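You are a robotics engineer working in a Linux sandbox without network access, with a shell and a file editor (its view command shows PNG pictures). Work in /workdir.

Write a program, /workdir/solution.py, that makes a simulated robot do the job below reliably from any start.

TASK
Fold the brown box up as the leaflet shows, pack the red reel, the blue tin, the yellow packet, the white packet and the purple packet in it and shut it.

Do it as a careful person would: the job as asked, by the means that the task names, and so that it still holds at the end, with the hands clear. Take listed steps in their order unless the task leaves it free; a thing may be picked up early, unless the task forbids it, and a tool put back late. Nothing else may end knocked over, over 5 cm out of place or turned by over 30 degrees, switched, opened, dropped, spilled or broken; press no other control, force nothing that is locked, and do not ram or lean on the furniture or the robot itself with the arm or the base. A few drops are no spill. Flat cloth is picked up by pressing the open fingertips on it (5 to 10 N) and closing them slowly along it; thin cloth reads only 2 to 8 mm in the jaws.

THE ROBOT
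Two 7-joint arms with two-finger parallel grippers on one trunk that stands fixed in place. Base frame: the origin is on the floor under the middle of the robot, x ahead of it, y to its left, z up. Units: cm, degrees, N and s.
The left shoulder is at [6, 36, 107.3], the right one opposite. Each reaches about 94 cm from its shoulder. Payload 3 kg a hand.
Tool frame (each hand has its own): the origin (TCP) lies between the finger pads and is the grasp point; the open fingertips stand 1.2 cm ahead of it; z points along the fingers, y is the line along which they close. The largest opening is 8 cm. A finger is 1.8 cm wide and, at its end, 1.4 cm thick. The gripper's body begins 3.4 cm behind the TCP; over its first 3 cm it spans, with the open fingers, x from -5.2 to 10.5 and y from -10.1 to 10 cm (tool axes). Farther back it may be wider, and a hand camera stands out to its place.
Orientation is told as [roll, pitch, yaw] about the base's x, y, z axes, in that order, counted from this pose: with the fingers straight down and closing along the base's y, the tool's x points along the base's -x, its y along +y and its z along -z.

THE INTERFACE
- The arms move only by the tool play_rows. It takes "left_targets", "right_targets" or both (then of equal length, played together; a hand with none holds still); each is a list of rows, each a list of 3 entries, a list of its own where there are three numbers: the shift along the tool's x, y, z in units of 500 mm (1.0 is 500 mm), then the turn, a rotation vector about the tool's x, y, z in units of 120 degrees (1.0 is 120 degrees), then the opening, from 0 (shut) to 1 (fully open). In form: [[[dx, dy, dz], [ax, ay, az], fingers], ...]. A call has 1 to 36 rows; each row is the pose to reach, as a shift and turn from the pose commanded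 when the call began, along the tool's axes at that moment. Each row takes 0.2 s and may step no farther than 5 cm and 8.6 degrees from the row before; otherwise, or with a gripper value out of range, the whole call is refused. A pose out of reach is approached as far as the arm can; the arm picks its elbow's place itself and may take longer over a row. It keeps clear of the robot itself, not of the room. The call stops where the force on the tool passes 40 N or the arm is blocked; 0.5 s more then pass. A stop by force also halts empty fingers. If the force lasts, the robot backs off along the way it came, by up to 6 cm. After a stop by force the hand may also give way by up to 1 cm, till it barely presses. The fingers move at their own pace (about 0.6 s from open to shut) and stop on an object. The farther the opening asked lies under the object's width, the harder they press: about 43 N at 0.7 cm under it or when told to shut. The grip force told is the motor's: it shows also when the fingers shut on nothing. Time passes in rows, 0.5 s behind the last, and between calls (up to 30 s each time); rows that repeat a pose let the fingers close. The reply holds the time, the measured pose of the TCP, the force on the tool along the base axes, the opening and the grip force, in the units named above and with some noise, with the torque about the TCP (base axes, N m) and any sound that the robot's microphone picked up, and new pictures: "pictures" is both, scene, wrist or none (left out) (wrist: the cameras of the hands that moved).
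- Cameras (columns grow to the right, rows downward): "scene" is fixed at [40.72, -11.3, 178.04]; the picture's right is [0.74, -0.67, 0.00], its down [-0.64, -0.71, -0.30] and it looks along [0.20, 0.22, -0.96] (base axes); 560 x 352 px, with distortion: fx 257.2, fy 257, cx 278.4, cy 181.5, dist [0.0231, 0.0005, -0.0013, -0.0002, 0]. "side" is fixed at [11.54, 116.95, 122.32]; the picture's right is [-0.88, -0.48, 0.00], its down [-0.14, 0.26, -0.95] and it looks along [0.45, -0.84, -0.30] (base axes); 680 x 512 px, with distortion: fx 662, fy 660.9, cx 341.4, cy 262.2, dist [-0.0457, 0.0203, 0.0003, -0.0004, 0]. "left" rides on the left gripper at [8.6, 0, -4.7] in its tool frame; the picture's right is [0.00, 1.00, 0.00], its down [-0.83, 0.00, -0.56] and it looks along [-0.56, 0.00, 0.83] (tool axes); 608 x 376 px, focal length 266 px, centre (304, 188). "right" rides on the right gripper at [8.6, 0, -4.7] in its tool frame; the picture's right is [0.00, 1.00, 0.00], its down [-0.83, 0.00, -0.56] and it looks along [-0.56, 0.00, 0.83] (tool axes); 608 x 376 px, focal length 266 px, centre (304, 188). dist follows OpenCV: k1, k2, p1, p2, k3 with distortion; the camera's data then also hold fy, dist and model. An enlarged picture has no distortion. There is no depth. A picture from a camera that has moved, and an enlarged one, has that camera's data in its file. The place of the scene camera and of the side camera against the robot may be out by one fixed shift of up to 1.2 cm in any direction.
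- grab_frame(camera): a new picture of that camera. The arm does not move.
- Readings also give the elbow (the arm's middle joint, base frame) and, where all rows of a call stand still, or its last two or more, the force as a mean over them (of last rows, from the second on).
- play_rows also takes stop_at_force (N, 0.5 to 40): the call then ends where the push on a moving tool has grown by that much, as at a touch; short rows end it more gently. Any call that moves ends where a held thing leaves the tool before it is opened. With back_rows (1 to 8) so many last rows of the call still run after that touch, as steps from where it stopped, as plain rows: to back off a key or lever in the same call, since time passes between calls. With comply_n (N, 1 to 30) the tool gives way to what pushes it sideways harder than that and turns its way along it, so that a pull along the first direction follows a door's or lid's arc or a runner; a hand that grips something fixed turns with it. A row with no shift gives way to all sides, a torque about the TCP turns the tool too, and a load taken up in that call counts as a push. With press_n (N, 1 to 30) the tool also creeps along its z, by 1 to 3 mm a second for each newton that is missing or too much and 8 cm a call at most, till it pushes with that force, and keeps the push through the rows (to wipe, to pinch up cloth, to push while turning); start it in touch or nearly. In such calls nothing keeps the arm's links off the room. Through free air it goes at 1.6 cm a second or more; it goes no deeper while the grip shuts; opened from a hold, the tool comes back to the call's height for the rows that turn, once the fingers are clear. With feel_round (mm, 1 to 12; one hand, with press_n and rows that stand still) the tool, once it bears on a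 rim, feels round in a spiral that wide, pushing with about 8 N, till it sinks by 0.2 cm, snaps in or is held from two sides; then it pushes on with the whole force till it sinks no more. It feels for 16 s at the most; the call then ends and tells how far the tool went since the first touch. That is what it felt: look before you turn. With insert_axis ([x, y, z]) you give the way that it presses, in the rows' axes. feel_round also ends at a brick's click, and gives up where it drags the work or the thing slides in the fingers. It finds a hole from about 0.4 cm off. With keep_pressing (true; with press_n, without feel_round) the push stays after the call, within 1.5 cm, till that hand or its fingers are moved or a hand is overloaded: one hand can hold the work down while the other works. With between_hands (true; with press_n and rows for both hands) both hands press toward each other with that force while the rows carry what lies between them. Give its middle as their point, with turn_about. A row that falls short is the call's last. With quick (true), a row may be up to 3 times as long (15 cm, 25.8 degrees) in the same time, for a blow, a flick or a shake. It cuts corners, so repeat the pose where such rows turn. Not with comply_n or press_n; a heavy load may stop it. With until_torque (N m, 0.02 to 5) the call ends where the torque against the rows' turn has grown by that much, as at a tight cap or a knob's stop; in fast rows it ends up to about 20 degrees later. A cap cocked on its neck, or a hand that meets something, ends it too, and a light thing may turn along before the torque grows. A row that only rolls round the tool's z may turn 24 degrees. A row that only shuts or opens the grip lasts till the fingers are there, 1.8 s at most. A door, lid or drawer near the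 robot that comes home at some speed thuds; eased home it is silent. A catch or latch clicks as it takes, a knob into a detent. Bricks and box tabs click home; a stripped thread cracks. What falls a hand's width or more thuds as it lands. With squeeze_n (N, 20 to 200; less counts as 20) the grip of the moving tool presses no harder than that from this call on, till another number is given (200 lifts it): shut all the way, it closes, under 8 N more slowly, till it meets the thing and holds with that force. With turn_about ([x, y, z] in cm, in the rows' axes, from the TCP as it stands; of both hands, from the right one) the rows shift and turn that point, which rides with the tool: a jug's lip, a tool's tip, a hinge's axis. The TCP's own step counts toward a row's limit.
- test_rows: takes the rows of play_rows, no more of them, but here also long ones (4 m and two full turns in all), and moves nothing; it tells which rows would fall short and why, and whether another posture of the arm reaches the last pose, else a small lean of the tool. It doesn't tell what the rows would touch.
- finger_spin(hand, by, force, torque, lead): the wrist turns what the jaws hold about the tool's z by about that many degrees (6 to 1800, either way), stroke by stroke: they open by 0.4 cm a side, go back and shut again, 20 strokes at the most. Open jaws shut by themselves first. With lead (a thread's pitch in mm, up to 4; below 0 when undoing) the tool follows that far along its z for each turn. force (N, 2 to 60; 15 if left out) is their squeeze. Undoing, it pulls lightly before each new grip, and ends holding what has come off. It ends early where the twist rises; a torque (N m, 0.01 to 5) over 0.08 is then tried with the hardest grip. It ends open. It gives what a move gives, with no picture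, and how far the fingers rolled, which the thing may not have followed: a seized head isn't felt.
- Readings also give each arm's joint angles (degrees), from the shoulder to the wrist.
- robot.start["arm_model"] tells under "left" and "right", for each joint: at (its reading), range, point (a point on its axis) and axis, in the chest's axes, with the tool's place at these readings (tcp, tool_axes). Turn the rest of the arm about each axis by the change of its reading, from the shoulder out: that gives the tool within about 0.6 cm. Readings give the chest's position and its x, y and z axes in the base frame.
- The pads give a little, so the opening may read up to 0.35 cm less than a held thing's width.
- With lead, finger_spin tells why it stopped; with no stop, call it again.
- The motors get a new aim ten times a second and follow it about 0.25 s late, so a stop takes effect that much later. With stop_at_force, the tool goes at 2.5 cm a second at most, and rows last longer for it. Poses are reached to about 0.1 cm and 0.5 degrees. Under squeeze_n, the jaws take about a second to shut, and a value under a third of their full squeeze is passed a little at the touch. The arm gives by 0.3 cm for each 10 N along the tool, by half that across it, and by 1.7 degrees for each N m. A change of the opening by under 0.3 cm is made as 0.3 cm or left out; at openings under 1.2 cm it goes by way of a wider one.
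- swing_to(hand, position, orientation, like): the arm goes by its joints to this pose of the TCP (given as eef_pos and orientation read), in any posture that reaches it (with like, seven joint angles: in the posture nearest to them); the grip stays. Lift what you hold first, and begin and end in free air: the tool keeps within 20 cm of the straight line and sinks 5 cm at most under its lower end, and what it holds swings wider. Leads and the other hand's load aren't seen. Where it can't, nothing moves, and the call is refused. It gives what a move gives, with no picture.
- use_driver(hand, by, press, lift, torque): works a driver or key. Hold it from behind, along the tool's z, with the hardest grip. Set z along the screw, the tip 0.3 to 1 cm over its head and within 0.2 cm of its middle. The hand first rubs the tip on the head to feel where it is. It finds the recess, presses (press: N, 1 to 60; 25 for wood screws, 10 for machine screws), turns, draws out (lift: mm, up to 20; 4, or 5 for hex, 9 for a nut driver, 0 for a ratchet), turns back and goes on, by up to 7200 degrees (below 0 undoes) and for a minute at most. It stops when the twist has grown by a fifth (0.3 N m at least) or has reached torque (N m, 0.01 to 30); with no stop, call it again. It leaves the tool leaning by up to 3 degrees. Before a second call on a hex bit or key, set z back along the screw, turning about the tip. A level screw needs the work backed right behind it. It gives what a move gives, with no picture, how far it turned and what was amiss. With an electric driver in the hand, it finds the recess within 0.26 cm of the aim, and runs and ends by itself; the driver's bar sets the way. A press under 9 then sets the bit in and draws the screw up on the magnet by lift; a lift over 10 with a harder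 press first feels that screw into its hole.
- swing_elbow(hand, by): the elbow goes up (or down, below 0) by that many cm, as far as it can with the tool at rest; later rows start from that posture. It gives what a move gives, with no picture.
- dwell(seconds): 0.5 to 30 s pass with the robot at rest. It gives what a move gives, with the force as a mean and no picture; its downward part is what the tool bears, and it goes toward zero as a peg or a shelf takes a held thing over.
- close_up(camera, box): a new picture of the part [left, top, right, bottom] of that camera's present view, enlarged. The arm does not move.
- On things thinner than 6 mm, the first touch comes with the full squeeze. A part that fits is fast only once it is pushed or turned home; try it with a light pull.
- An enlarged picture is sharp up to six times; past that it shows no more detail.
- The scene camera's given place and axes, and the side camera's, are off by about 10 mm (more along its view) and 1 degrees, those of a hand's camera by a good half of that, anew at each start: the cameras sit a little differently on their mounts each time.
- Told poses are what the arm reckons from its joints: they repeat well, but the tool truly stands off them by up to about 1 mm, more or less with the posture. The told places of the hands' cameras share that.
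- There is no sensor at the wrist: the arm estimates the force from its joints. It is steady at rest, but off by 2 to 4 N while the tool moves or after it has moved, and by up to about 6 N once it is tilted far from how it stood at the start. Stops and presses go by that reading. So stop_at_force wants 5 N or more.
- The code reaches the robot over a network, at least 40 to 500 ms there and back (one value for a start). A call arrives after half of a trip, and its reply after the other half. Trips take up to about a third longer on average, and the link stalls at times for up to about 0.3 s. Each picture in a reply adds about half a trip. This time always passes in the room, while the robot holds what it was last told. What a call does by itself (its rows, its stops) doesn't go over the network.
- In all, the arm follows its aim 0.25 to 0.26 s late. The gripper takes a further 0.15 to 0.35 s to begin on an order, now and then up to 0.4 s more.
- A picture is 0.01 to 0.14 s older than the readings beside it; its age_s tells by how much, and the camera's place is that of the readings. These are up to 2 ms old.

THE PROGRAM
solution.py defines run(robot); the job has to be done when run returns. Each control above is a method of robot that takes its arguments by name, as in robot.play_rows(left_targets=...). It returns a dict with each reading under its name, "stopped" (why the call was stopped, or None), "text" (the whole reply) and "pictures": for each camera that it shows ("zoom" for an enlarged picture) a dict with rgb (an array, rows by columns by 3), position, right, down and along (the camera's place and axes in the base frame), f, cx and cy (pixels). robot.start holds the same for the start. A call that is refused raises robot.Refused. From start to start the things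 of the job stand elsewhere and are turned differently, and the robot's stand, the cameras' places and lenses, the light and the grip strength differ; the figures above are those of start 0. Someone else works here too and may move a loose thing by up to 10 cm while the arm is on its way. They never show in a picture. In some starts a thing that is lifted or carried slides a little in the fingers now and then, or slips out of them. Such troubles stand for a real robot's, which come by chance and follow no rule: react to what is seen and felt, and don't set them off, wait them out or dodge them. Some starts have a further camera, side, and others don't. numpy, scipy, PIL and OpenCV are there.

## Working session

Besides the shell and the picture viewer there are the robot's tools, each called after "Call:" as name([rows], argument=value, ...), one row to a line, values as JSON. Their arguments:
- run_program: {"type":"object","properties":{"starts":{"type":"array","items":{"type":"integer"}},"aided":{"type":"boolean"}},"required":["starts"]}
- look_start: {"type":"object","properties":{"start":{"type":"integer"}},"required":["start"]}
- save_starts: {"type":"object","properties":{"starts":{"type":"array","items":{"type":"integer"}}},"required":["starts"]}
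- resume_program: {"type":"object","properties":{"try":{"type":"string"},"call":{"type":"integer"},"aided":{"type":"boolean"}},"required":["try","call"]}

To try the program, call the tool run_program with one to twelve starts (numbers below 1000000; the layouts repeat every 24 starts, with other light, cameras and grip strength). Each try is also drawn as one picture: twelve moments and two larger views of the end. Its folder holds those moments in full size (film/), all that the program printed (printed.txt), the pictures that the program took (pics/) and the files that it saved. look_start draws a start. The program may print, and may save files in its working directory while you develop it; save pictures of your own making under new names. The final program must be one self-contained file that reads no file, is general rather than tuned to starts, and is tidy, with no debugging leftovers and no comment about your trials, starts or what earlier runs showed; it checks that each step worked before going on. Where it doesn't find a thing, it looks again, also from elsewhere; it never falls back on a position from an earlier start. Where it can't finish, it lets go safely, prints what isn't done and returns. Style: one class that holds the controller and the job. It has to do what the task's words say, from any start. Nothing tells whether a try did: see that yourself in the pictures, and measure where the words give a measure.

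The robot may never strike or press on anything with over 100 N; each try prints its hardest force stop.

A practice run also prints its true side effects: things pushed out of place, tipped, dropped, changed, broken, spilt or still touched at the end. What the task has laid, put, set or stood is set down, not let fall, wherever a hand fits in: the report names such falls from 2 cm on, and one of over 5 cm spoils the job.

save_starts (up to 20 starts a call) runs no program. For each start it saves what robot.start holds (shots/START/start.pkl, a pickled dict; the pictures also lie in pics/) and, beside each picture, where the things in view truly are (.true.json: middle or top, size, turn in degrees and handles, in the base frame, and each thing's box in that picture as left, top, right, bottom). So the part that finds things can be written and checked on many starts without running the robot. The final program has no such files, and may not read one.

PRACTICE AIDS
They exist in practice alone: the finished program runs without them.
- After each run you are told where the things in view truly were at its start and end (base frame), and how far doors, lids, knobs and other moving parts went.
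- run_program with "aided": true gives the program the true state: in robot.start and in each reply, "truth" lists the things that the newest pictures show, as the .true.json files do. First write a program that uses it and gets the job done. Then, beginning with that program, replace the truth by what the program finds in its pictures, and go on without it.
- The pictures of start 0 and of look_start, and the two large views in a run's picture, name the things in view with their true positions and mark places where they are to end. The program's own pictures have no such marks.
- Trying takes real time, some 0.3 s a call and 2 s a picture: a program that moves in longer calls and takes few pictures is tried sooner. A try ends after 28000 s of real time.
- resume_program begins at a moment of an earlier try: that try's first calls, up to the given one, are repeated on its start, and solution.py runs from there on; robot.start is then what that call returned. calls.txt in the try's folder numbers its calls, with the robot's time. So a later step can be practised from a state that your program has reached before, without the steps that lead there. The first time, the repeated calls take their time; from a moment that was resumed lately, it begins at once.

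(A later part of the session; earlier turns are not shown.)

```bash
cd /workdir && ls && wc -l dev/src/*.py && cat dev/src/10_head.py dev/src/20_motion.py
```

```text
dev
pics
runs
shots
solution.py
start0
  219 dev/src/10_head.py
  158 dev/src/20_motion.py
  222 dev/src/30_vision.py
   92 dev/src/35_items.py
  247 dev/src/40_layout.py
  252 dev/src/50_fold.py
   89 dev/src/60_pack.py
   92 dev/src/90_job.py
 1371 total
"""Folds the mailer box, packs five small things into it and shuts it.

Lengths are in cm and angles in degrees. The box frame has its origin on the table under the
middle of the box's floor, +y toward the lid and +x toward the robot once the blank is laid out.
A pose is a tuple (TCP position, tool axes, opening) in the base frame; None in a waypoint keeps
that entry as it is.
"""
from contextlib import suppress
from functools import partial

import cv2
import numpy as np
from scipy import ndimage
from scipy.optimize import least_squares
from scipy.spatial.transform import Rotation

X, Y, Z = np.eye(3)
DOWN = np.diag([-1.0, 1.0, -1.0])
HANDS = {"left": 1, "right": -1}

# Points of the tool: between the fingertips, their edge away from the camera, and toward it.
TIP, TOE, HEEL = (0, 0, 1.2), (-0.9, 0, 1.2), (0.9, 0, 1.2)
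FINGER = 1.18

# Colours as (log red/green, log blue/green): the table's own, the others relative to it.
TABLE = (-0.18, -0.2)
CARD = (0.38, -0.12)

# Things to pack: colour, length, width, height, round.
ITEMS = {
    "yellow packet": ((0.37, -1.0), 7.0, 3.8, 1.8, False),
    "purple packet": ((0.48, 0.65), 7.8, 3.4, 1.8, False),
    "white packet": ((0.21, 0.13), 6.4, 5.0, 1.7, False),
    "red reel": ((1.0, 0.15), 5.2, 5.2, 1.9, True),
    "blue tin": ((-0.1, 0.55), 5.3, 5.3, 1.9, True),
}

# Where each thing goes in the box, and along which axis the fingers close on it there.
SLOTS = {
    "yellow packet": ((5.1, -2.8), X),
    "purple packet": ((-5.3, -2.8), X),
    "white packet": ((0, -1.7), Y),
    "red reel": ((-4.2, 4.2), X),
    "blue tin": ((4.2, 4.2), X),
}

THICK = 0.3
MIDDLE = (0, 7.4, 0)
# The working place of the box: its floor's middle lies this far in from the edge, at this y.
INSET, LATERAL = 4.0, 2.0
CELL = 0.25
# The length of a row that ends in a touch.
PRESSING = 0.18


def vec(*values):
    return np.array(values, float)


def unit(v):
    return np.asarray(v, float) / np.linalg.norm(v)


def sin(angle):
    return np.sin(np.radians(angle))


def cos(angle):
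    return np.cos(np.radians(angle))


def wrap(angle, period=360):
    return (angle + period / 2) % period - period / 2


def heading(v):
    return np.degrees(np.arctan2(v[1], v[0]))


def level(angle):
    return vec(cos(angle), sin(angle), 0)


def raised(out, angle):
    """The level direction `out`, swung up by an angle."""
    return cos(angle) * out + sin(angle) * Z


def sweep(start, end, step=8):
    return np.linspace(start, end, int(abs(end - start) / step) + 2)[1:]


def turn(axis, angle):
    return Rotation.from_rotvec(unit(axis) * angle, degrees=True).as_matrix()


def aim(camera, lean=0, toward=None):
    """Tool axes with the fingers down, the camera on the given side and the wrist leaning."""
    x = unit(camera)
    upright = np.column_stack([x, np.cross(x, Z), -Z])
    return turn(np.cross(Z, x if toward is None else toward), lean) @ upright


def attitude(hand, axes):
    """Tool axes as (lean about x, lean about y, yaw), the yaw within that hand's range."""
    axis = np.cross(Z, -axes[:, 2])
    size = max(np.linalg.norm(axis), 1e-9)
    lean = axis / size * np.degrees(np.arctan2(size, -axes[2, 2]))
    upright = Rotation.from_rotvec(-lean, degrees=True).as_matrix() @ axes @ DOWN
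    middle = -75 * HANDS[hand]
    return vec(*lean[:2], middle + wrap(heading(upright[:, 0]) - middle))


def blend(hand, start, end, share):
    """The pose part of the way between two poses."""
    first, last = attitude(hand, start[1]), attitude(hand, end[1])
    *lean, yaw = first + share * (last - first)
    axes = Rotation.from_rotvec([*lean, 0], degrees=True).as_matrix() @ turn(Z, yaw) @ DOWN
    return start[0] + share * (end[0] - start[0]), axes, start[2] + share * (end[2] - start[2])


def largest(mask):
    """The largest connected part of a mask."""
    labels, _ = ndimage.label(mask)
    return mask & (labels == np.bincount(labels[mask], minlength=1).argmax())


def blank_panels():
    """The blank's panels as name: (parent, hinge point, direction from the hinge, outline)."""
    def across(*rows):
        return [(x, y) for x, y in rows] + [(-x, y) for x, y in rows[::-1]]

    panels = {
        "floor": (None, None, None, across((10.15, -8.65), (10.15, 8.65))),
        "front": ("floor", (0, -8.65), -Y, across((10.3, -8.65), (10.3, -13.96))),
        "rim": ("front", (0, -13.96), -Y, across((9.9, -13.96), (9.9, -14.63))),
        "inner": ("rim", (0, -14.63), -Y, across((9.9, -14.63), (9.55, -19.7))),
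        "back": ("floor", (0, 8.65), Y, across((10.15, 8.65), (10.15, 13.95))),
        "lid": ("back", (0, 13.95), Y, across((9.75, 13.95), (9.75, 30.25))),
        "flap": ("lid", (0, 30.25), Y, across((9.25, 30.25), (8.05, 34.8))),
    }
    side = [(10.15, -8.35), (15.45, -8.35), (15.45, 8.35), (10.15, 8.35)]
    ear = [(10.45, 8.31), (15.25, 8.31), (15.25, 12.4), (14.25, 14.25), (10.45, 14.25)]
    tab = [(4.0, -19.7), (7.2, -19.7), (7.2, -20.0), (4.0, -20.0)]
    wing = [(9.75, 14.7), (10.5, 14.85), (11.5, 15.45), (12.4, 16.4), (13.4, 18.0),
            (14.2, 19.6), (14.2, 27.95), (9.75, 29.65)]
    for end, sx in (("near", 1), ("far", -1)):
        panels[f"{end} side"] = ("floor", (10.15 * sx, 0), sx * X, np.array(side) * (sx, 1))
        panels[f"{end} tab"] = ("inner", (0, -19.7), -Y, np.array(tab) * (sx, 1))
        panels[f"{end} wing"] = ("lid", (9.7 * sx, 0), sx * X, np.array(wing) * (sx, 1))
        for wall, sy in (("front", -1), ("back", 1)):
            panels[f"{end} {wall} ear"] = (f"{end} side", (0, 8.31 * sy), sy * Y,
                                           np.array(ear) * (sx, sy))
    return panels


PANELS = blank_panels()


def solids(angles):
    """The corners of each panel in the box frame, with its hinges at the given angles."""
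    frames, corners = {}, {}
    for name, (parent, hinge, out, outline) in PANELS.items():
        axes, origin = frames.get(parent, (np.eye(3), np.zeros(3)))
        if angles.get(name):
            pivot = vec(*hinge, THICK / 2)
            fold = turn(np.cross(out, Z), angles[name])
            axes, origin = axes @ fold, origin + axes @ (pivot - fold @ pivot)
        frames[name] = axes, origin
        flat = np.array([(x, y, z) for z in (0, THICK) for x, y in outline])
        corners[name] = flat @ axes.T + origin
    return corners


class BoxPacker:
    """The controller and the job."""

    def __init__(self, robot):
        self.robot = robot
        self.reading = robot.start
        self.arms = robot.start["arm_model"]
        self.heard = ""
        self.carrying = None
        self.goal = {hand: (*self.measured(hand), robot.start[f"{hand}_width"]) for hand in HANDS}
        self.mounts = {camera: np.zeros(6) for camera in ("scene", *HANDS)}
        self.tints = {camera: vec(*TABLE) for camera in self.mounts}
        self.table = None
        self.edge = None
        self.ground = None
        self.leaflet = None
        self.box = None
        self.angles = {}
        self.unfinished = None
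        self.items = {}

    # ---------------------------------------------------------------- frames

    def box_axes(self):
        return turn(Z, self.box[2])

    def to_base(self, points, box=None):
        x, y, yaw = self.box if box is None else box
        return np.asarray(points) @ turn(Z, yaw).T + (x, y, self.table)

    def to_box(self, points):
        return (np.asarray(points) - (*self.box[:2], self.table)) @ self.box_axes()

    def overhang(self, y):
        """The x of the table's edge in the box frame, at that y."""
        return (self.edge - self.box[0] + y * sin(self.box[2])) / cos(self.box[2])

    def pose(self, point, axes, opening=None, at=TIP):
        """The pose that puts the tool's point `at` on a point of the box frame."""
        return self.to_base(np.asarray(point) - axes @ at), self.box_axes() @ axes, opening

    def measured(self, hand):
        angles = Rotation.from_euler("xyz", self.reading[f"{hand}_orientation"], degrees=True)
        return vec(*self.reading[f"{hand}_eef_pos"]), angles.as_matrix() @ DOWN


    # ---------------------------------------------------------------- moving

    def call(self, control, **arguments):
        reply = getattr(self.robot, control)(**arguments)
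        self.reading = {**self.reading, **reply}
        self.heard += reply["text"]
        return reply

    def wait(self, seconds):
        self.call("dwell", seconds=seconds)

    def plan_rows(self, paths, step):
        """Splits the hands' waypoints into rows, which slow down toward the last waypoint."""
        now, rows = {hand: self.goal[hand] for hand in paths}, []
        count = max(map(len, paths.values()))
        for index in range(count):
            aims = {hand: tuple(old if new is None else new
                                for new, old in zip(path[min(index, len(path) - 1)], now[hand]))
                    for hand, path in paths.items()}
            way = max(np.linalg.norm(aims[h][0] - now[h][0]) for h in paths)
            twist = max(np.linalg.norm(attitude(h, aims[h][1]) - attitude(h, now[h][1]))
                        for h in paths)
            parts = max(1, int(np.ceil(max(way / step, twist / 7.5) - 1e-6)))
            tail = [0.0]
            if index == count - 1 and way / parts > 1:
                for stride in (0.25, 0.55, 1.0, 1.6, 2.4):
                    if stride < way / parts and tail[-1] * way + stride < way - 0.3:
                        tail.append(tail[-1] + stride / way)
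            steady = np.linspace(0, 1 - tail[-1], int(np.ceil(parts * (1 - tail[-1]))) + 1)
            for share in (*steady[1:-1], *(1 - np.array(tail[::-1]))):
                rows.append({hand: blend(hand, now[hand], aims[hand], share) for hand in paths})
            now = aims
        return rows

    def take_stand(self, *hands):
        """Counts further moves from where the hands really are."""
        for hand in hands:
            self.goal[hand] = (*self.measured(hand), self.goal[hand][2])

    def relative(self, hand, pose):
        """A pose as a row of play_rows."""
        position, axes, _ = self.goal[hand]
        twist = Rotation.from_matrix(axes.T @ pose[1]).as_rotvec(degrees=True)
        return [((pose[0] - position) @ axes / 50).tolist(), (twist / 120).tolist(),
                float(np.clip(pose[2] / 8, 0, 1))]

    def move(self, paths, step=3.0, hold=0, partly=False, **options):
        """Takes the hands through their waypoints together, and tells if it ended early.

        It may do so at a touch that was asked for, or with `partly` at the end of the arm's reach.
        """
        rows = self.plan_rows(paths, step)
        rows += rows[-1:] * hold
        for first in range(0, len(rows), 36):
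            batch = rows[first:first + 36]
            targets = {f"{hand}_targets": [self.relative(hand, row[hand]) for row in batch]
                       for hand in paths}
            reply = self.call("play_rows", **targets, **options)
            self.goal.update(batch[-1])
            short = "out of reach" in reply["text"] or "robot's body" in reply["text"]
            if not (short or reply["stopped"]):
                continue
            self.take_stand(*(HANDS if "commanded pose" in reply["text"] else paths))
            if "held thing" in reply["text"] and not short:
                if self.carrying:
                    raise RuntimeError("the thing slipped out of the fingers")
                for hand in paths:
                    self.goal[hand] = (*self.measured(hand), reply[f"{hand}_width"])
                return self.move({hand: [rows[-1][hand]] for hand in paths}, step, hold, **options)
            if not (partly if short else "stop_at_force" in options):
                raise RuntimeError("a pose is out of reach" if short else "a hand was stopped")
            return True
        return False

    def go(self, hand, *poses, **options):
        return self.move({hand: poses}, **options)

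    def grip(self, hand, opening, **options):
        self.go(hand, (None, None, opening), hold=4, **options)

    def above(self, pose, height=12):
        """The pose, lifted so that its TCP is at least that high over the table."""
        return vec(*pose[0][:2], max(pose[0][2], self.table + height)), pose[1], pose[2]

    def lift(self, *hands, height=12, step=3.0):
        self.move({hand: [self.above(self.goal[hand], height)] for hand in hands}, step)

    def travel(self, height=12, **poses):
        """Takes the hands up, round by their own sides, and down to the poses."""
        paths = {}
        for hand, pose in poses.items():
            far = np.linalg.norm((pose[0] - self.goal[hand][0])[:2]) > 8
            clear = max(height, 26 * (far and self.angles.get("back", 0) % 90 > 0))
            start, end = self.above(self.goal[hand], clear), self.above(pose, clear)
            middle, side = blend(hand, start, end, 0.5), HANDS[hand]
            if np.linalg.norm(attitude(hand, start[1]) - attitude(hand, end[1])) > 40:
                middle[0][1] += side * np.clip(17 - side * (middle[0][1] - self.box[1]), 0, 13)
            paths[hand] = [start, middle, end]
            if self.elbow_angle(hand, self.reading[f"{hand}_joint angles"]) < -10:
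                self.go(hand, start)
                self.spread_elbow(hand)
        short = self.move(paths, step=4, partly=True)
        for hand in poses:
            if short:
                self.swing(hand, paths[hand][-1])
            else:
                self.spread_elbow(hand)
        if short or any(pose[0][2] < self.goal[hand][0][2] - 0.1 for hand, pose in poses.items()):
            self.move({hand: [pose] for hand, pose in poses.items()})

    # ---------------------------------------------------------------- the arms' posture

    def shoulder(self, hand):
        return np.add(self.reading["chest position"], self.arms[hand]["point"][0])

    def linkage(self, hand, joints):
        """The TCP, the tool's axes and the joints' places at the given joint angles."""
        arm = self.arms[hand]
        axes, origin, points = np.eye(3), vec(*self.reading["chest position"]), []
        for axis, point, change in zip(arm["axis"], np.array(arm["point"]),
                                       np.subtract(joints, arm["at"])):
            points.append(axes @ point + origin)
            bend = turn(axis, change)
            axes, origin = axes @ bend, origin + axes @ (point - bend @ point)
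        return axes @ arm["tcp"] + origin, axes @ np.transpose(arm["tool_axes"]), points

    def elbow_angle(self, hand, joints):
        """How far the elbow is swung outward from straight up."""
        _, shoulder, _, elbow, wrist, *_ = self.linkage(hand, joints)[2]
        along, upper = unit(wrist - shoulder), elbow - shoulder
        left = unit(np.cross(Z, along))
        return HANDS[hand] * heading((upper @ np.cross(along, left), upper @ left))

    def swing(self, hand, pose):
        """Goes to a pose by the joints, with the elbow outward and so clear of the other arm."""
        position, axes, _ = pose

        def misses(trial):
            tcp, tool, _ = self.linkage(hand, trial)
            twist = Rotation.from_matrix(tool @ axes.T).as_rotvec(degrees=True)
            return [*(tcp - position), *(twist / 2), (self.elbow_angle(hand, trial) - 30) / 10]

        joints = self.reading[f"{hand}_joint angles"]
        low, high = np.transpose(self.arms[hand]["range"])
        seed = np.clip([-40, 40, 70, joints[3], -45, *joints[5:]], low + 6, high - 6)
        like = least_squares(misses, seed, bounds=(low + 5, high - 5), max_nfev=40).x
        orientation = Rotation.from_matrix(axes @ DOWN).as_euler("xyz", degrees=True)
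        self.call("swing_to", hand=hand, position=position.tolist(), like=like.tolist(),
                  orientation=orientation.tolist())
        self.take_stand(hand)

    def spread_elbow(self, hand):
        joints = self.reading[f"{hand}_joint angles"]
        if not (12 < self.elbow_angle(hand, joints) < 55 and joints[1] > 0):
            with suppress(self.robot.Refused):
                self.swing(hand, self.goal[hand])
```

Call:
resume_program(try="073_start26", call=463, aided=true)

```text
start 26: the program ran to its end; ended at 1178 s after 53 calls; force stops 2, the hardest at 102 N; side effects: none; picture: runs/074_start26/film.png
truly, at the start (base frame, cm): brown box middle [65.5, -5.1, 74.1], turned 163.0 degrees; red reel middle [54.5, 26.0, 74.9], turned -163.0 degrees; brown box inside top [65.5, -5.3, 74.3], turned 163.0 degrees; blue tin middle [71.3, 38.0, 74.9], turned 32.0 degrees; yellow packet middle [85.9, 16.3, 74.9], turned 38.0 degrees; white packet middle [70.6, -45.6, 74.8], turned -75.0 degrees; purple packet middle [56.9, -49.0, 74.9], turned 76.0 degrees; brown box lid middle [59.0, -26.3, 74.1], turned to 0.0 degrees (shut 90.0, open 0.0); brown box right lid wing middle [47.7, -23.1, 74.1], turned to 0.0 degrees (shut 90.0, open 0.0); brown box lid flap middle [55.9, -36.2, 74.1], turned to 0.0 degrees (shut 90.0, open 0.0); brown box back wall middle [62.2, -15.9, 74.1], turned to -0.0 degrees (shut 90.0, open 0.0); brown box left lid wing middle [70.1, -30.1, 74.1], turned to 0.0 degrees (shut 90.0, open 0.0); brown box right back ear middle [50.0, -12.1, 74.1], turned to 0.0 degrees (shut 90.0, open 0.0); brown box right front ear middle [56.6, 9.4, 74.1], turned to -0.0 degrees (shut 90.0, open 0.0); brown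 box left back ear middle [74.4, -19.7, 74.1], turned to 0.0 degrees (shut 90.0, open 0.0); brown box inner wall middle [70.6, 11.4, 74.1], turned to -0.0 degrees (shut 90.0, open 0.0)
truly, at the end (base frame, cm): brown box middle [60.2, 23.0, 74.2], turned 175.0 degrees; red reel middle [62.7, 45.2, 74.9], turned 147.0 degrees; brown box inside top [60.2, 22.9, 74.3], turned 175.0 degrees; blue tin middle [48.2, 5.6, 75.3], turned -2.0 degrees; yellow packet middle [48.5, 12.8, 76.2], turned -99.0 degrees; white packet middle [53.0, 11.7, 75.2], turned 84.0 degrees; purple packet middle [57.5, 13.2, 75.2], turned 87.0 degrees; brown box lid flap middle [57.5, -7.4, 76.3], turned to 81.7 degrees (shut 90.0, open 0.0); brown box inner wall middle [61.7, 40.2, 74.2], turned to 0.0 degrees (shut 90.0, open 0.0); brown box wall top middle [61.5, 37.3, 74.2], turned to 0.0 degrees (shut 90.0, open 0.0); brown box front wall middle [61.2, 34.3, 74.2], turned to -0.0 degrees (shut 90.0, open 0.0); brown box left front ear middle [72.3, 33.2, 76.7], turned to -11.2 degrees (shut 90.0, open 0.0); brown box lid middle [58.2, 1.0, 74.2], turned to -0.2 degrees (shut 90.0, open 0.0); brown box left lid wing middle [69.9, -0.4, 74.2], turned to 1.0 degrees (shut 90.0, open 0.0); brown box right front ear middle [49.3, 35.3, 76.2], turned to -4.5 degrees (shut 90.0, open 0.0); brown box left back ear middle [70.3, 10.9, 76.7], turned to -11.7 degrees (shut 90.0, open 0.0)
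truly, parts that move: brown box lid turns from 90 (shut) to 0 (open) degrees: 0 at the start, -2.6 to 12.7 on the way, -0.2 at the end; brown box right lid wing turns from 90 (shut) to 0 (open) degrees: 0 at the start, 0 to 0 on the way, -0 at the end; brown box lid flap turns from 90 (shut) to 0 (open) degrees: 0 at the start, 0 to 140.1 on the way, 81.7 at the end; brown box back wall turns from 90 (shut) to 0 (open) degrees: -0 at the start, -0 to 25.8 on the way, 0.3 at the end; brown box left lid wing turns from 90 (shut) to 0 (open) degrees: 0 at the start, 0 to 9 on the way, 1 at the end; brown box right back ear turns from 90 (shut) to 0 (open) degrees: 0 at the start, -23.1 to 1 on the way, -5 at the end; brown box right front ear turns from 90 (shut) to 0 (open) degrees: -0 at the start, -23.2 to -0 on the way, -4.5 at the end; brown box left back ear turns from 90 (shut) to 0 (open) degrees: 0 at the start, -26.5 to 1.3 on the way, -11.7 at the end
Stopped, as the box can't be made out. Not done: shut the box, push the box onto the table
```

View /workdir/runs/074_start26/film.png

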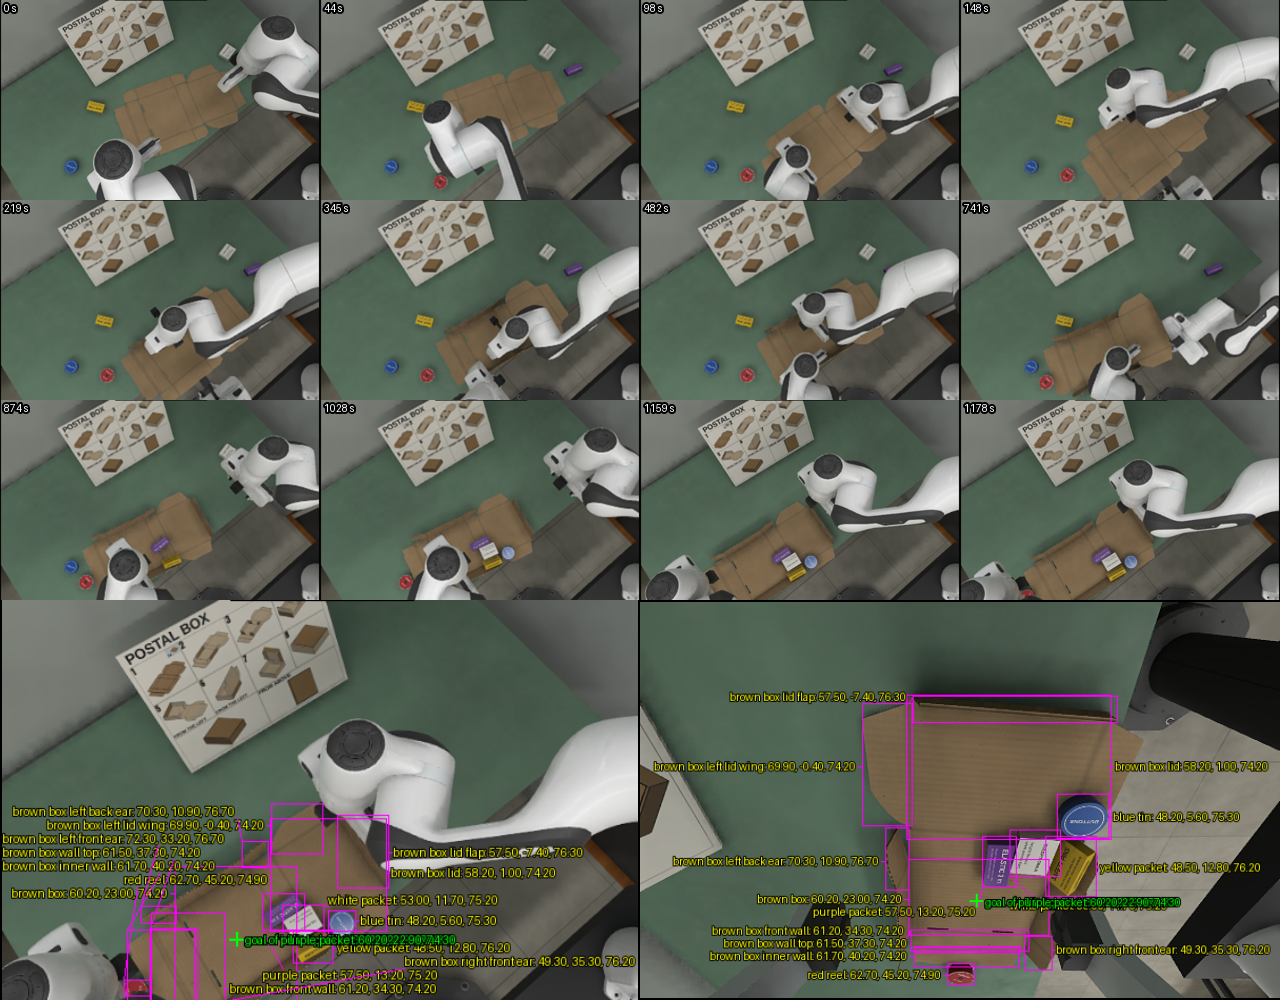

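```bash
cd /workdir && cat dev/src/30_vision.py dev/src/35_items.py
```

```text
    # ---------------------------------------------------------------- pictures

    def develop(self, camera, picture):
        """Adds to a picture its colours relative to the table's."""
        rgb = cv2.GaussianBlur(picture["rgb"].astype(np.float32), (0, 0), 0.7)
        log = np.log(rgb + 6)
        chroma = log[..., [0, 2]] - log[..., [1]]
        sample = chroma[::3, ::3][log[::3, ::3, 1] > 3.8]
        tint = self.tints[camera]
        for radius in (0.13, 0.1, 0.07, 0.05):
            near = sample[np.linalg.norm(sample - tint, axis=1) < radius]
            if len(near) > 0.02 * len(sample):
                tint = np.median(near, axis=0)
        self.tints[camera] = tint
        chroma = (chroma - tint).astype(np.float32)
        warmth = rgb[..., 0] - np.exp(tint[0] - tint[1] + 0.05) * rgb[..., 2]
        card = (np.linalg.norm(chroma - CARD, axis=2) < 0.14) & (log[..., 1] > 3.0)
        colours = [thing[0] for thing in ITEMS.values()] + [np.multiply(CARD, k) for k in (0, 0.5, 1)]
        kind = np.argmin([np.sum((chroma - colour) ** 2, axis=2) for colour in colours], axis=0)
        shade = np.log(cv2.GaussianBlur(rgb.mean(axis=2), (0, 0), 1) + 10)
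        picture = dict(picture, camera=camera, chroma=chroma, kind=kind,
                       slope=np.dstack(np.gradient(shade)[::-1]),
                       warmth=warmth.astype(np.float32), card=card.astype(np.float32),
                       axes=np.column_stack([picture[k] for k in ("right", "down", "along")]))
        picture["hidden"] = self.silhouette(picture, self.fingers(camera)) > 0
        picture["card"][picture["hidden"]] = np.nan
        return picture

    def fingers(self, camera):
        """The corners of the fingers that a camera has before it."""
        if camera not in HANDS:
            return []
        (position, axes), half = self.measured(camera), self.reading[f"{camera}_width"] / 2
        finger = np.array([(x, half + y, z) for x in (-1.3, 1.3)
                           for y, z in ((-0.4, 1.6), (1.7, 1.6), (3, -0.6), (3, -3), (-0.4, -3))])
        return [finger * (1, side, 1) @ axes.T + position for side in (1, -1)]

    def snap(self, *cameras):
        return [self.develop(camera, self.call("grab_frame", camera=camera)["pictures"][camera])
                for camera in cameras]

    def project(self, picture, points, mount=None):
        mount = self.mounts[picture["camera"]] if mount is None else mount
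        tilt = Rotation.from_rotvec(mount[3:], degrees=True).as_matrix()
        local = ((points - picture["position"]) @ picture["axes"] - mount[:3]) @ tilt
        depth = np.maximum(local[..., 2], 1.0)
        x, y = local[..., 0] / depth, local[..., 1] / depth
        if picture.get("dist") is not None:
            k1, k2, p1, p2, k3 = picture["dist"]
            r = x * x + y * y
            gain = 1 + k1 * r + k2 * r ** 2 + k3 * r ** 3
            x, y = (x * gain + 2 * p1 * x * y + p2 * (r + 2 * x * x),
                    y * gain + p1 * (r + 2 * y * y) + 2 * p2 * x * y)
        return np.stack([picture["cx"] + picture["f"] * x,
                         picture["cy"] + picture.get("fy", picture["f"]) * y], axis=-1)

    @staticmethod
    def sample(image, pixels, outside=np.nan):
        return cv2.remap(image, pixels.astype(np.float32), None, cv2.INTER_LINEAR,
                         borderValue=(outside,) * 4)

    def top_view(self, picture, image, grid, height, outside=np.nan):
        """An image of the picture as it lies on a level plane, at the grid's points."""
        points = np.dstack([grid, np.full(grid.shape[:2], height)])
        return self.sample(image, self.project(picture, points), outside)

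    @staticmethod
    def grid(x0=25, x1=120, y0=-85, y1=85, cell=CELL):
        return np.dstack(np.meshgrid(np.arange(x0, x1, cell), np.arange(y0, y1, cell),
                                     indexing="ij"))

    def silhouette(self, picture, bodies):
        mask = np.zeros(picture["card"].shape, np.uint8)
        for corners in bodies:
            hull = cv2.convexHull(np.int32(np.clip(self.project(picture, corners), -3e3, 3e3) * 8))
            cv2.fillConvexPoly(mask, hull, 1, shift=3)
        return mask.astype(np.float32)

    # ---------------------------------------------------------------- finding the box

    def outline(self, picture, trusted, reach):
        """Points on the box's outline, with their normals and places as found in the picture."""
        bodies = solids(self.angles)
        mask = self.silhouette(picture, [self.to_base(c) for c in bodies.values()])
        points, normals = [], []
        for name in trusted:
            pixels = self.project(picture, self.to_base(bodies[name]))
            hull = cv2.convexHull(pixels.astype(np.float32), returnPoints=False).ravel()
            for a, b in zip(hull, np.roll(hull, -1)):
                along = pixels[b] - pixels[a]
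                count = int(min(np.linalg.norm(along), 400) / 4)
                normal = unit((along[1], -along[0])) if count else None
                for share in (np.arange(count) + 0.5) / max(count, 1):
                    points.append(bodies[name][a] + share * (bodies[name][b] - bodies[name][a]))
                    normals.append(normal)
        if not points:
            return np.zeros((0, 3)), np.zeros((0, 2)), np.zeros((0, 2))
        points, normals = np.array(points), np.array(normals)
        pixels = self.project(picture, self.to_base(points))
        steps = np.arange(-reach - 4, reach + 4.1, 0.5)
        rays = pixels[:, None] + steps[:, None] * normals[:, None]
        free = self.sample(mask, rays[:, (steps >= 2) & (steps <= 6)]).max(axis=1) < 0.5
        slope = -np.gradient(ndimage.gaussian_filter1d(self.sample(picture["warmth"], rays), 1.5),
                             axis=1)
        card = self.sample(picture["card"], rays)
        fits = (card[:, :-16] + card[:, 2:-14] > 1) & (card[:, 14:-2] + card[:, 16:] < 1)
        score = np.nan_to_num(slope[:, 8:-8] * fits)
        best = score.argmax(axis=1) + 8
        rows = np.arange(len(points))
        before, peak, after = (slope[rows, best + k] for k in (-1, 0, 1))
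        keep = free & (score.max(axis=1) > 1) & (peak >= before) & (peak > after)
        shift = 0.25 * (after - before)[keep] / (2 * peak - before - after)[keep]
        found = pixels[keep] + (steps[best[keep]] + shift)[:, None] * normals[keep]
        return points[keep], normals[keep], found

    def fit_box(self, pictures, trusted, reaches=(20, 10, 5, 3), calibrate=False):
        """Fits the box's place to its outline; returns how many points agree with the fit.

        To calibrate, the cameras' places on their mounts are fitted too.
        """
        cameras = sorted({p["camera"] for p in pictures}) if calibrate else []
        spread = np.ravel([[1.0 if camera == "scene" else 0.5] * 6 for camera in cameras])

        def misses(values):
            mounts = {**self.mounts, **dict(zip(cameras, values[3:].reshape(-1, 6)))}
            out = [0.5 * values[3:] / spread]
            for picture, (points, normals, found) in zip(pictures, marks):
                pixels = self.project(picture, self.to_base(points, values[:3]),
                                      mounts[picture["camera"]])
                out.append(np.sum(normals * (pixels - found), axis=1))
            return np.concatenate(out)

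        for reach in reaches:
            marks = [self.outline(picture, trusted, reach) for picture in pictures]
            if sum(len(mark[0]) for mark in marks) < 20:
                return 0
            start = np.concatenate([self.box, *(self.mounts[camera] for camera in cameras)])
            result = least_squares(misses, start, loss="cauchy", f_scale=reach / 5, max_nfev=25)
            self.box = result.x[:3]
            self.mounts.update(zip(cameras, result.x[3:].reshape(-1, 6)))
        return int(np.sum(np.abs(result.fun) < 1.0))

    def measure(self, name, pictures, most):
        """The angle at which a panel agrees best with the card and the edges in the pictures."""
        _, hinge, out, outline = PANELS[name]
        free = (np.array(outline) - hinge) @ out[:2] > 0.5
        edges = np.flatnonzero(free | np.roll(free, -1))
        pictures = [picture for picture in pictures if picture["camera"] in HANDS]

        def score(angle):
            bodies = solids({**self.angles, name: angle})
            corners = bodies[name].reshape(2, -1, 3).mean(axis=0)
            area, contrast = 0, []
            for picture in pictures:
                mask = self.silhouette(picture, [self.to_base(c) for c in bodies.values()])
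                area += np.nansum(mask * (picture["card"] - 0.5))
                for ends in zip(corners[edges], np.roll(corners, -1, axis=0)[edges]):
                    count = int(3 * np.linalg.norm(ends[1] - ends[0])) + 2
                    pixels = self.project(picture, self.to_base(np.linspace(*ends, count)))
                    normal = unit((pixels[-1] - pixels[0] + 1e-6)[::-1] * (1, -1))
                    rays = pixels[:, None] + np.arange(-2, 3)[:, None] * normal
                    slope = np.nan_to_num(self.sample(picture["slope"], rays)) @ normal
                    contrast.extend(np.minimum(np.abs(slope).max(axis=1) / 0.03, 1))
            return area / 400 + np.mean(contrast)

        return max(range(0, most, 4), key=score)

    def search_box(self, pictures):
        """The box's rough place, even if it has been pushed some way."""
        grid, margin, options = self.grid(cell=1), 14, []
        seen = [np.pad(np.nan_to_num(self.top_view(p, p["card"], grid, self.table) - 0.4), margin)
                for p in pictures]
        for twist in range(-40, 41, 4):
            box = self.box + (0, 0, twist)
            bodies = [self.to_base(corners, box) for corners in solids(self.angles).values()]
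            score = sum(cv2.matchTemplate(
                view, self.top_view(p, self.silhouette(p, bodies), grid, self.table, 0), cv2.TM_CCORR)
                for p, view in zip(pictures, seen))
            shift = np.subtract(np.unravel_index(score.argmax(), score.shape), margin)
            options.append((score.max(), box + (*shift, 0)))
        return max(options, key=lambda option: option[0])[1]

    def spot_blank(self, picture):
        """Finds the flat blank, and by its size the table's height, without any first guess."""
        cell, plane = 0.5, self.reading["chest position"][2] - 30
        grid, depth = self.grid(10, 130, -80, 80, cell), picture["position"][2] - plane
        seen = ndimage.binary_opening(self.top_view(picture, picture["card"], grid, plane, 0) > 0.5)
        blob = ndimage.binary_fill_holes(largest(ndimage.binary_closing(seen)))
        if not blob.any():
            return False
        model_grid = self.grid(-16, 16, -21, 36, cell)
        model = np.zeros(model_grid.shape[:2], np.uint8)
        for *_, outline in PANELS.values():
            cv2.fillConvexPoly(model, np.int32((outline - model_grid[0, 0])[:, ::-1] / cell * 8),
                               1, shift=3)
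        shape = model_grid[ndimage.binary_erosion(model) > 0]
        scale = np.sqrt((len(shape) + model.sum()) / 2 / blob.sum())
        middle, below = grid[blob].mean(axis=0), picture["position"][:2]

        def overlap(yaw):
            points = middle + (shape - shape.mean(axis=0)) @ turn(Z, yaw)[:2, :2].T / scale
            return ndimage.map_coordinates(blob, ((points - grid[0, 0]) / cell).T, order=0).mean()

        yaw = max(range(360), key=overlap)
        origin = below + (middle - below) * scale - turn(Z, yaw)[:2, :2] @ shape.mean(axis=0)
        self.box, self.table = vec(*origin, yaw), picture["position"][2] - depth * scale
        return overlap(yaw) > 0.9 and 0.6 < scale < 1.8

    def find_edge(self, pictures):
        """The x of the table's near edge."""
        grid, starts = self.grid(25, 75, -50, 50), []
        for picture in pictures:
            off = np.linalg.norm(self.top_view(picture, picture["chroma"], grid, self.table), axis=2)
            green = ndimage.binary_opening(off < 0.12, np.ones((9, 1)))
            first = green.argmax(axis=0)
            columns = np.flatnonzero(first > 4)
            columns = columns[np.isfinite(off[first[columns] - 4, columns])]
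            starts.extend(grid[first[columns], columns, 0] - CELL / 2)
        starts = np.array(starts)
        support = np.abs(starts[:, None] - starts) < 0.4
        return float(starts[support[support.sum(axis=1).argmax()]].mean())


    # ---------------------------------------------------------------- finding the things

    @staticmethod
    def covers(name, place, points, grow=0):
        """Which of the points a thing covers when it lies at (x, y, yaw)."""
        _, length, width, _, is_round = ITEMS[name]
        local = np.abs((points - place[:2]) @ turn(Z, place[2])[:2, :2])
        if is_round:
            return np.linalg.norm(local, axis=-1) < length / 2 + grow
        return (local[..., 0] < length / 2 + grow) & (local[..., 1] < width / 2 + grow)

    def likeness(self, name, pictures, grid, bottom):
        """How much each point of the grid looks like the thing, at its foot and at its top."""
        total, weights = 0, 1e-9
        for picture in pictures:
            kind = picture["kind"]
            image = np.where(kind == list(ITEMS).index(name), 1.0, 0.45 * (kind < len(ITEMS)))
            image = np.where(picture["hidden"], np.nan, image).astype(np.float32)
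            view = np.minimum(*(self.top_view(picture, image, grid, bottom + height)
                                for height in (0, ITEMS[name][3])))
            offset = np.dstack([grid, np.full(view.shape, bottom)]) - picture["position"]
            weight = np.isfinite(view) / np.sum(offset ** 2, axis=2)
            total, weights = total + weight * np.nan_to_num(view), weights + weight
        return (total / weights).astype(np.float32)

    def match(self, name, pictures, grid, allowed, bottom=0, step=15):
        """The thing's best place (x, y, yaw) on the allowed part of a grid, and its score."""
        cell = grid[1, 0, 0] - grid[0, 0, 0]
        reach = cell * np.ceil(5.5 / cell)
        around = self.grid(-reach, reach + cell / 2, -reach, reach + cell / 2, cell)
        likeness = cv2.GaussianBlur(self.likeness(name, pictures, grid, self.table + bottom),
                                    (0, 0), 0.3 / cell)
        best = (-1, None)
        for yaw in range(0, 1 if ITEMS[name][4] else 180, step):
            inside = self.covers(name, (0, 0, yaw), around)
            ring = self.covers(name, (0, 0, yaw), around, 1) & ~inside
            score = allowed * cv2.filter2D(likeness, -1, inside / inside.sum() - ring / ring.sum())
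            if score.max() > best[0]:
                best = score.max(), vec(*grid[np.unravel_index(score.argmax(), score.shape)], yaw)
        return best

    def find_items(self, names, pictures):
        """Looks for the named things all over the table, the surest ones first."""
        grid = self.grid()
        allowed = self.ground & (grid[..., 0] > self.edge)
        for name in set(self.items) - set(names):
            allowed &= ~self.covers(name, self.items[name], grid, 1)
        names = list(names)
        for name in names:
            self.items.pop(name, None)
        while names:
            found = {name: self.match(name, pictures, grid, allowed) for name in names}
            name = max(names, key=lambda n: found[n][0])
            if found[name][0] < 0.25:
                return
            self.items[name] = found[name][1]
            allowed &= ~self.covers(name, self.items[name], grid, 1)
            names.remove(name)

    def refine_item(self, name, pictures, radius=3, bottom=0):
        """Measures a thing's place again, near where it was; tells whether it is there."""
        x, y, _ = self.items[name]
        grid = self.grid(x - radius - 6, x + radius + 6, y - radius - 6, y + radius + 6, 0.1)
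        allowed = np.linalg.norm(grid - (x, y), axis=2) < radius
        score, place = self.match(name, pictures, grid, allowed, bottom, step=2)
        if score > 0.3:
            self.items[name] = place
        return score > 0.3

    def map_table(self, pictures):
        """Maps where the table's top is, and where the leaflet stands on it."""
        grid = self.grid()
        green = np.zeros(grid.shape[:2], bool)
        for picture in pictures:
            off = np.linalg.norm(self.top_view(picture, picture["chroma"], grid, self.table), axis=2)
            green |= ndimage.binary_opening(off < 0.1, iterations=3)
        top = (green | self.shadow([self.box], grid, 1.5)) & (grid[..., 0] > self.edge)
        top = cv2.morphologyEx(top.astype(np.uint8), cv2.MORPH_CLOSE, np.ones((37, 37))) > 0
        self.ground = largest(top)
        span = self.ground[grid[:, 0, 0] < self.edge + 25].mean(axis=0) > 0.15
        behind = ~self.ground & span & (grid[..., 0] > self.edge + 25)
        self.leaflet = largest(ndimage.binary_opening(behind, np.ones((25, 25))))

    def shadow(self, boxes, grid, grow=0, height=0):
        """Which points of a grid lie under panels of that height, with the box at any place given."""
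        cell, mask = grid[1, 0, 0] - grid[0, 0, 0], np.zeros(grid.shape[:2], np.uint8)
        for corners in solids(self.angles).values():
            for box in boxes if corners[:, 2].max() > height else ():
                cells = (self.to_base(corners, box)[:, :2] - grid[0, 0])[:, ::-1] / cell
                cv2.fillConvexPoly(mask, cv2.convexHull(np.int32(cells * 8)), 1, shift=3)
        return ndimage.distance_transform_edt(mask == 0) * cell <= grow
```

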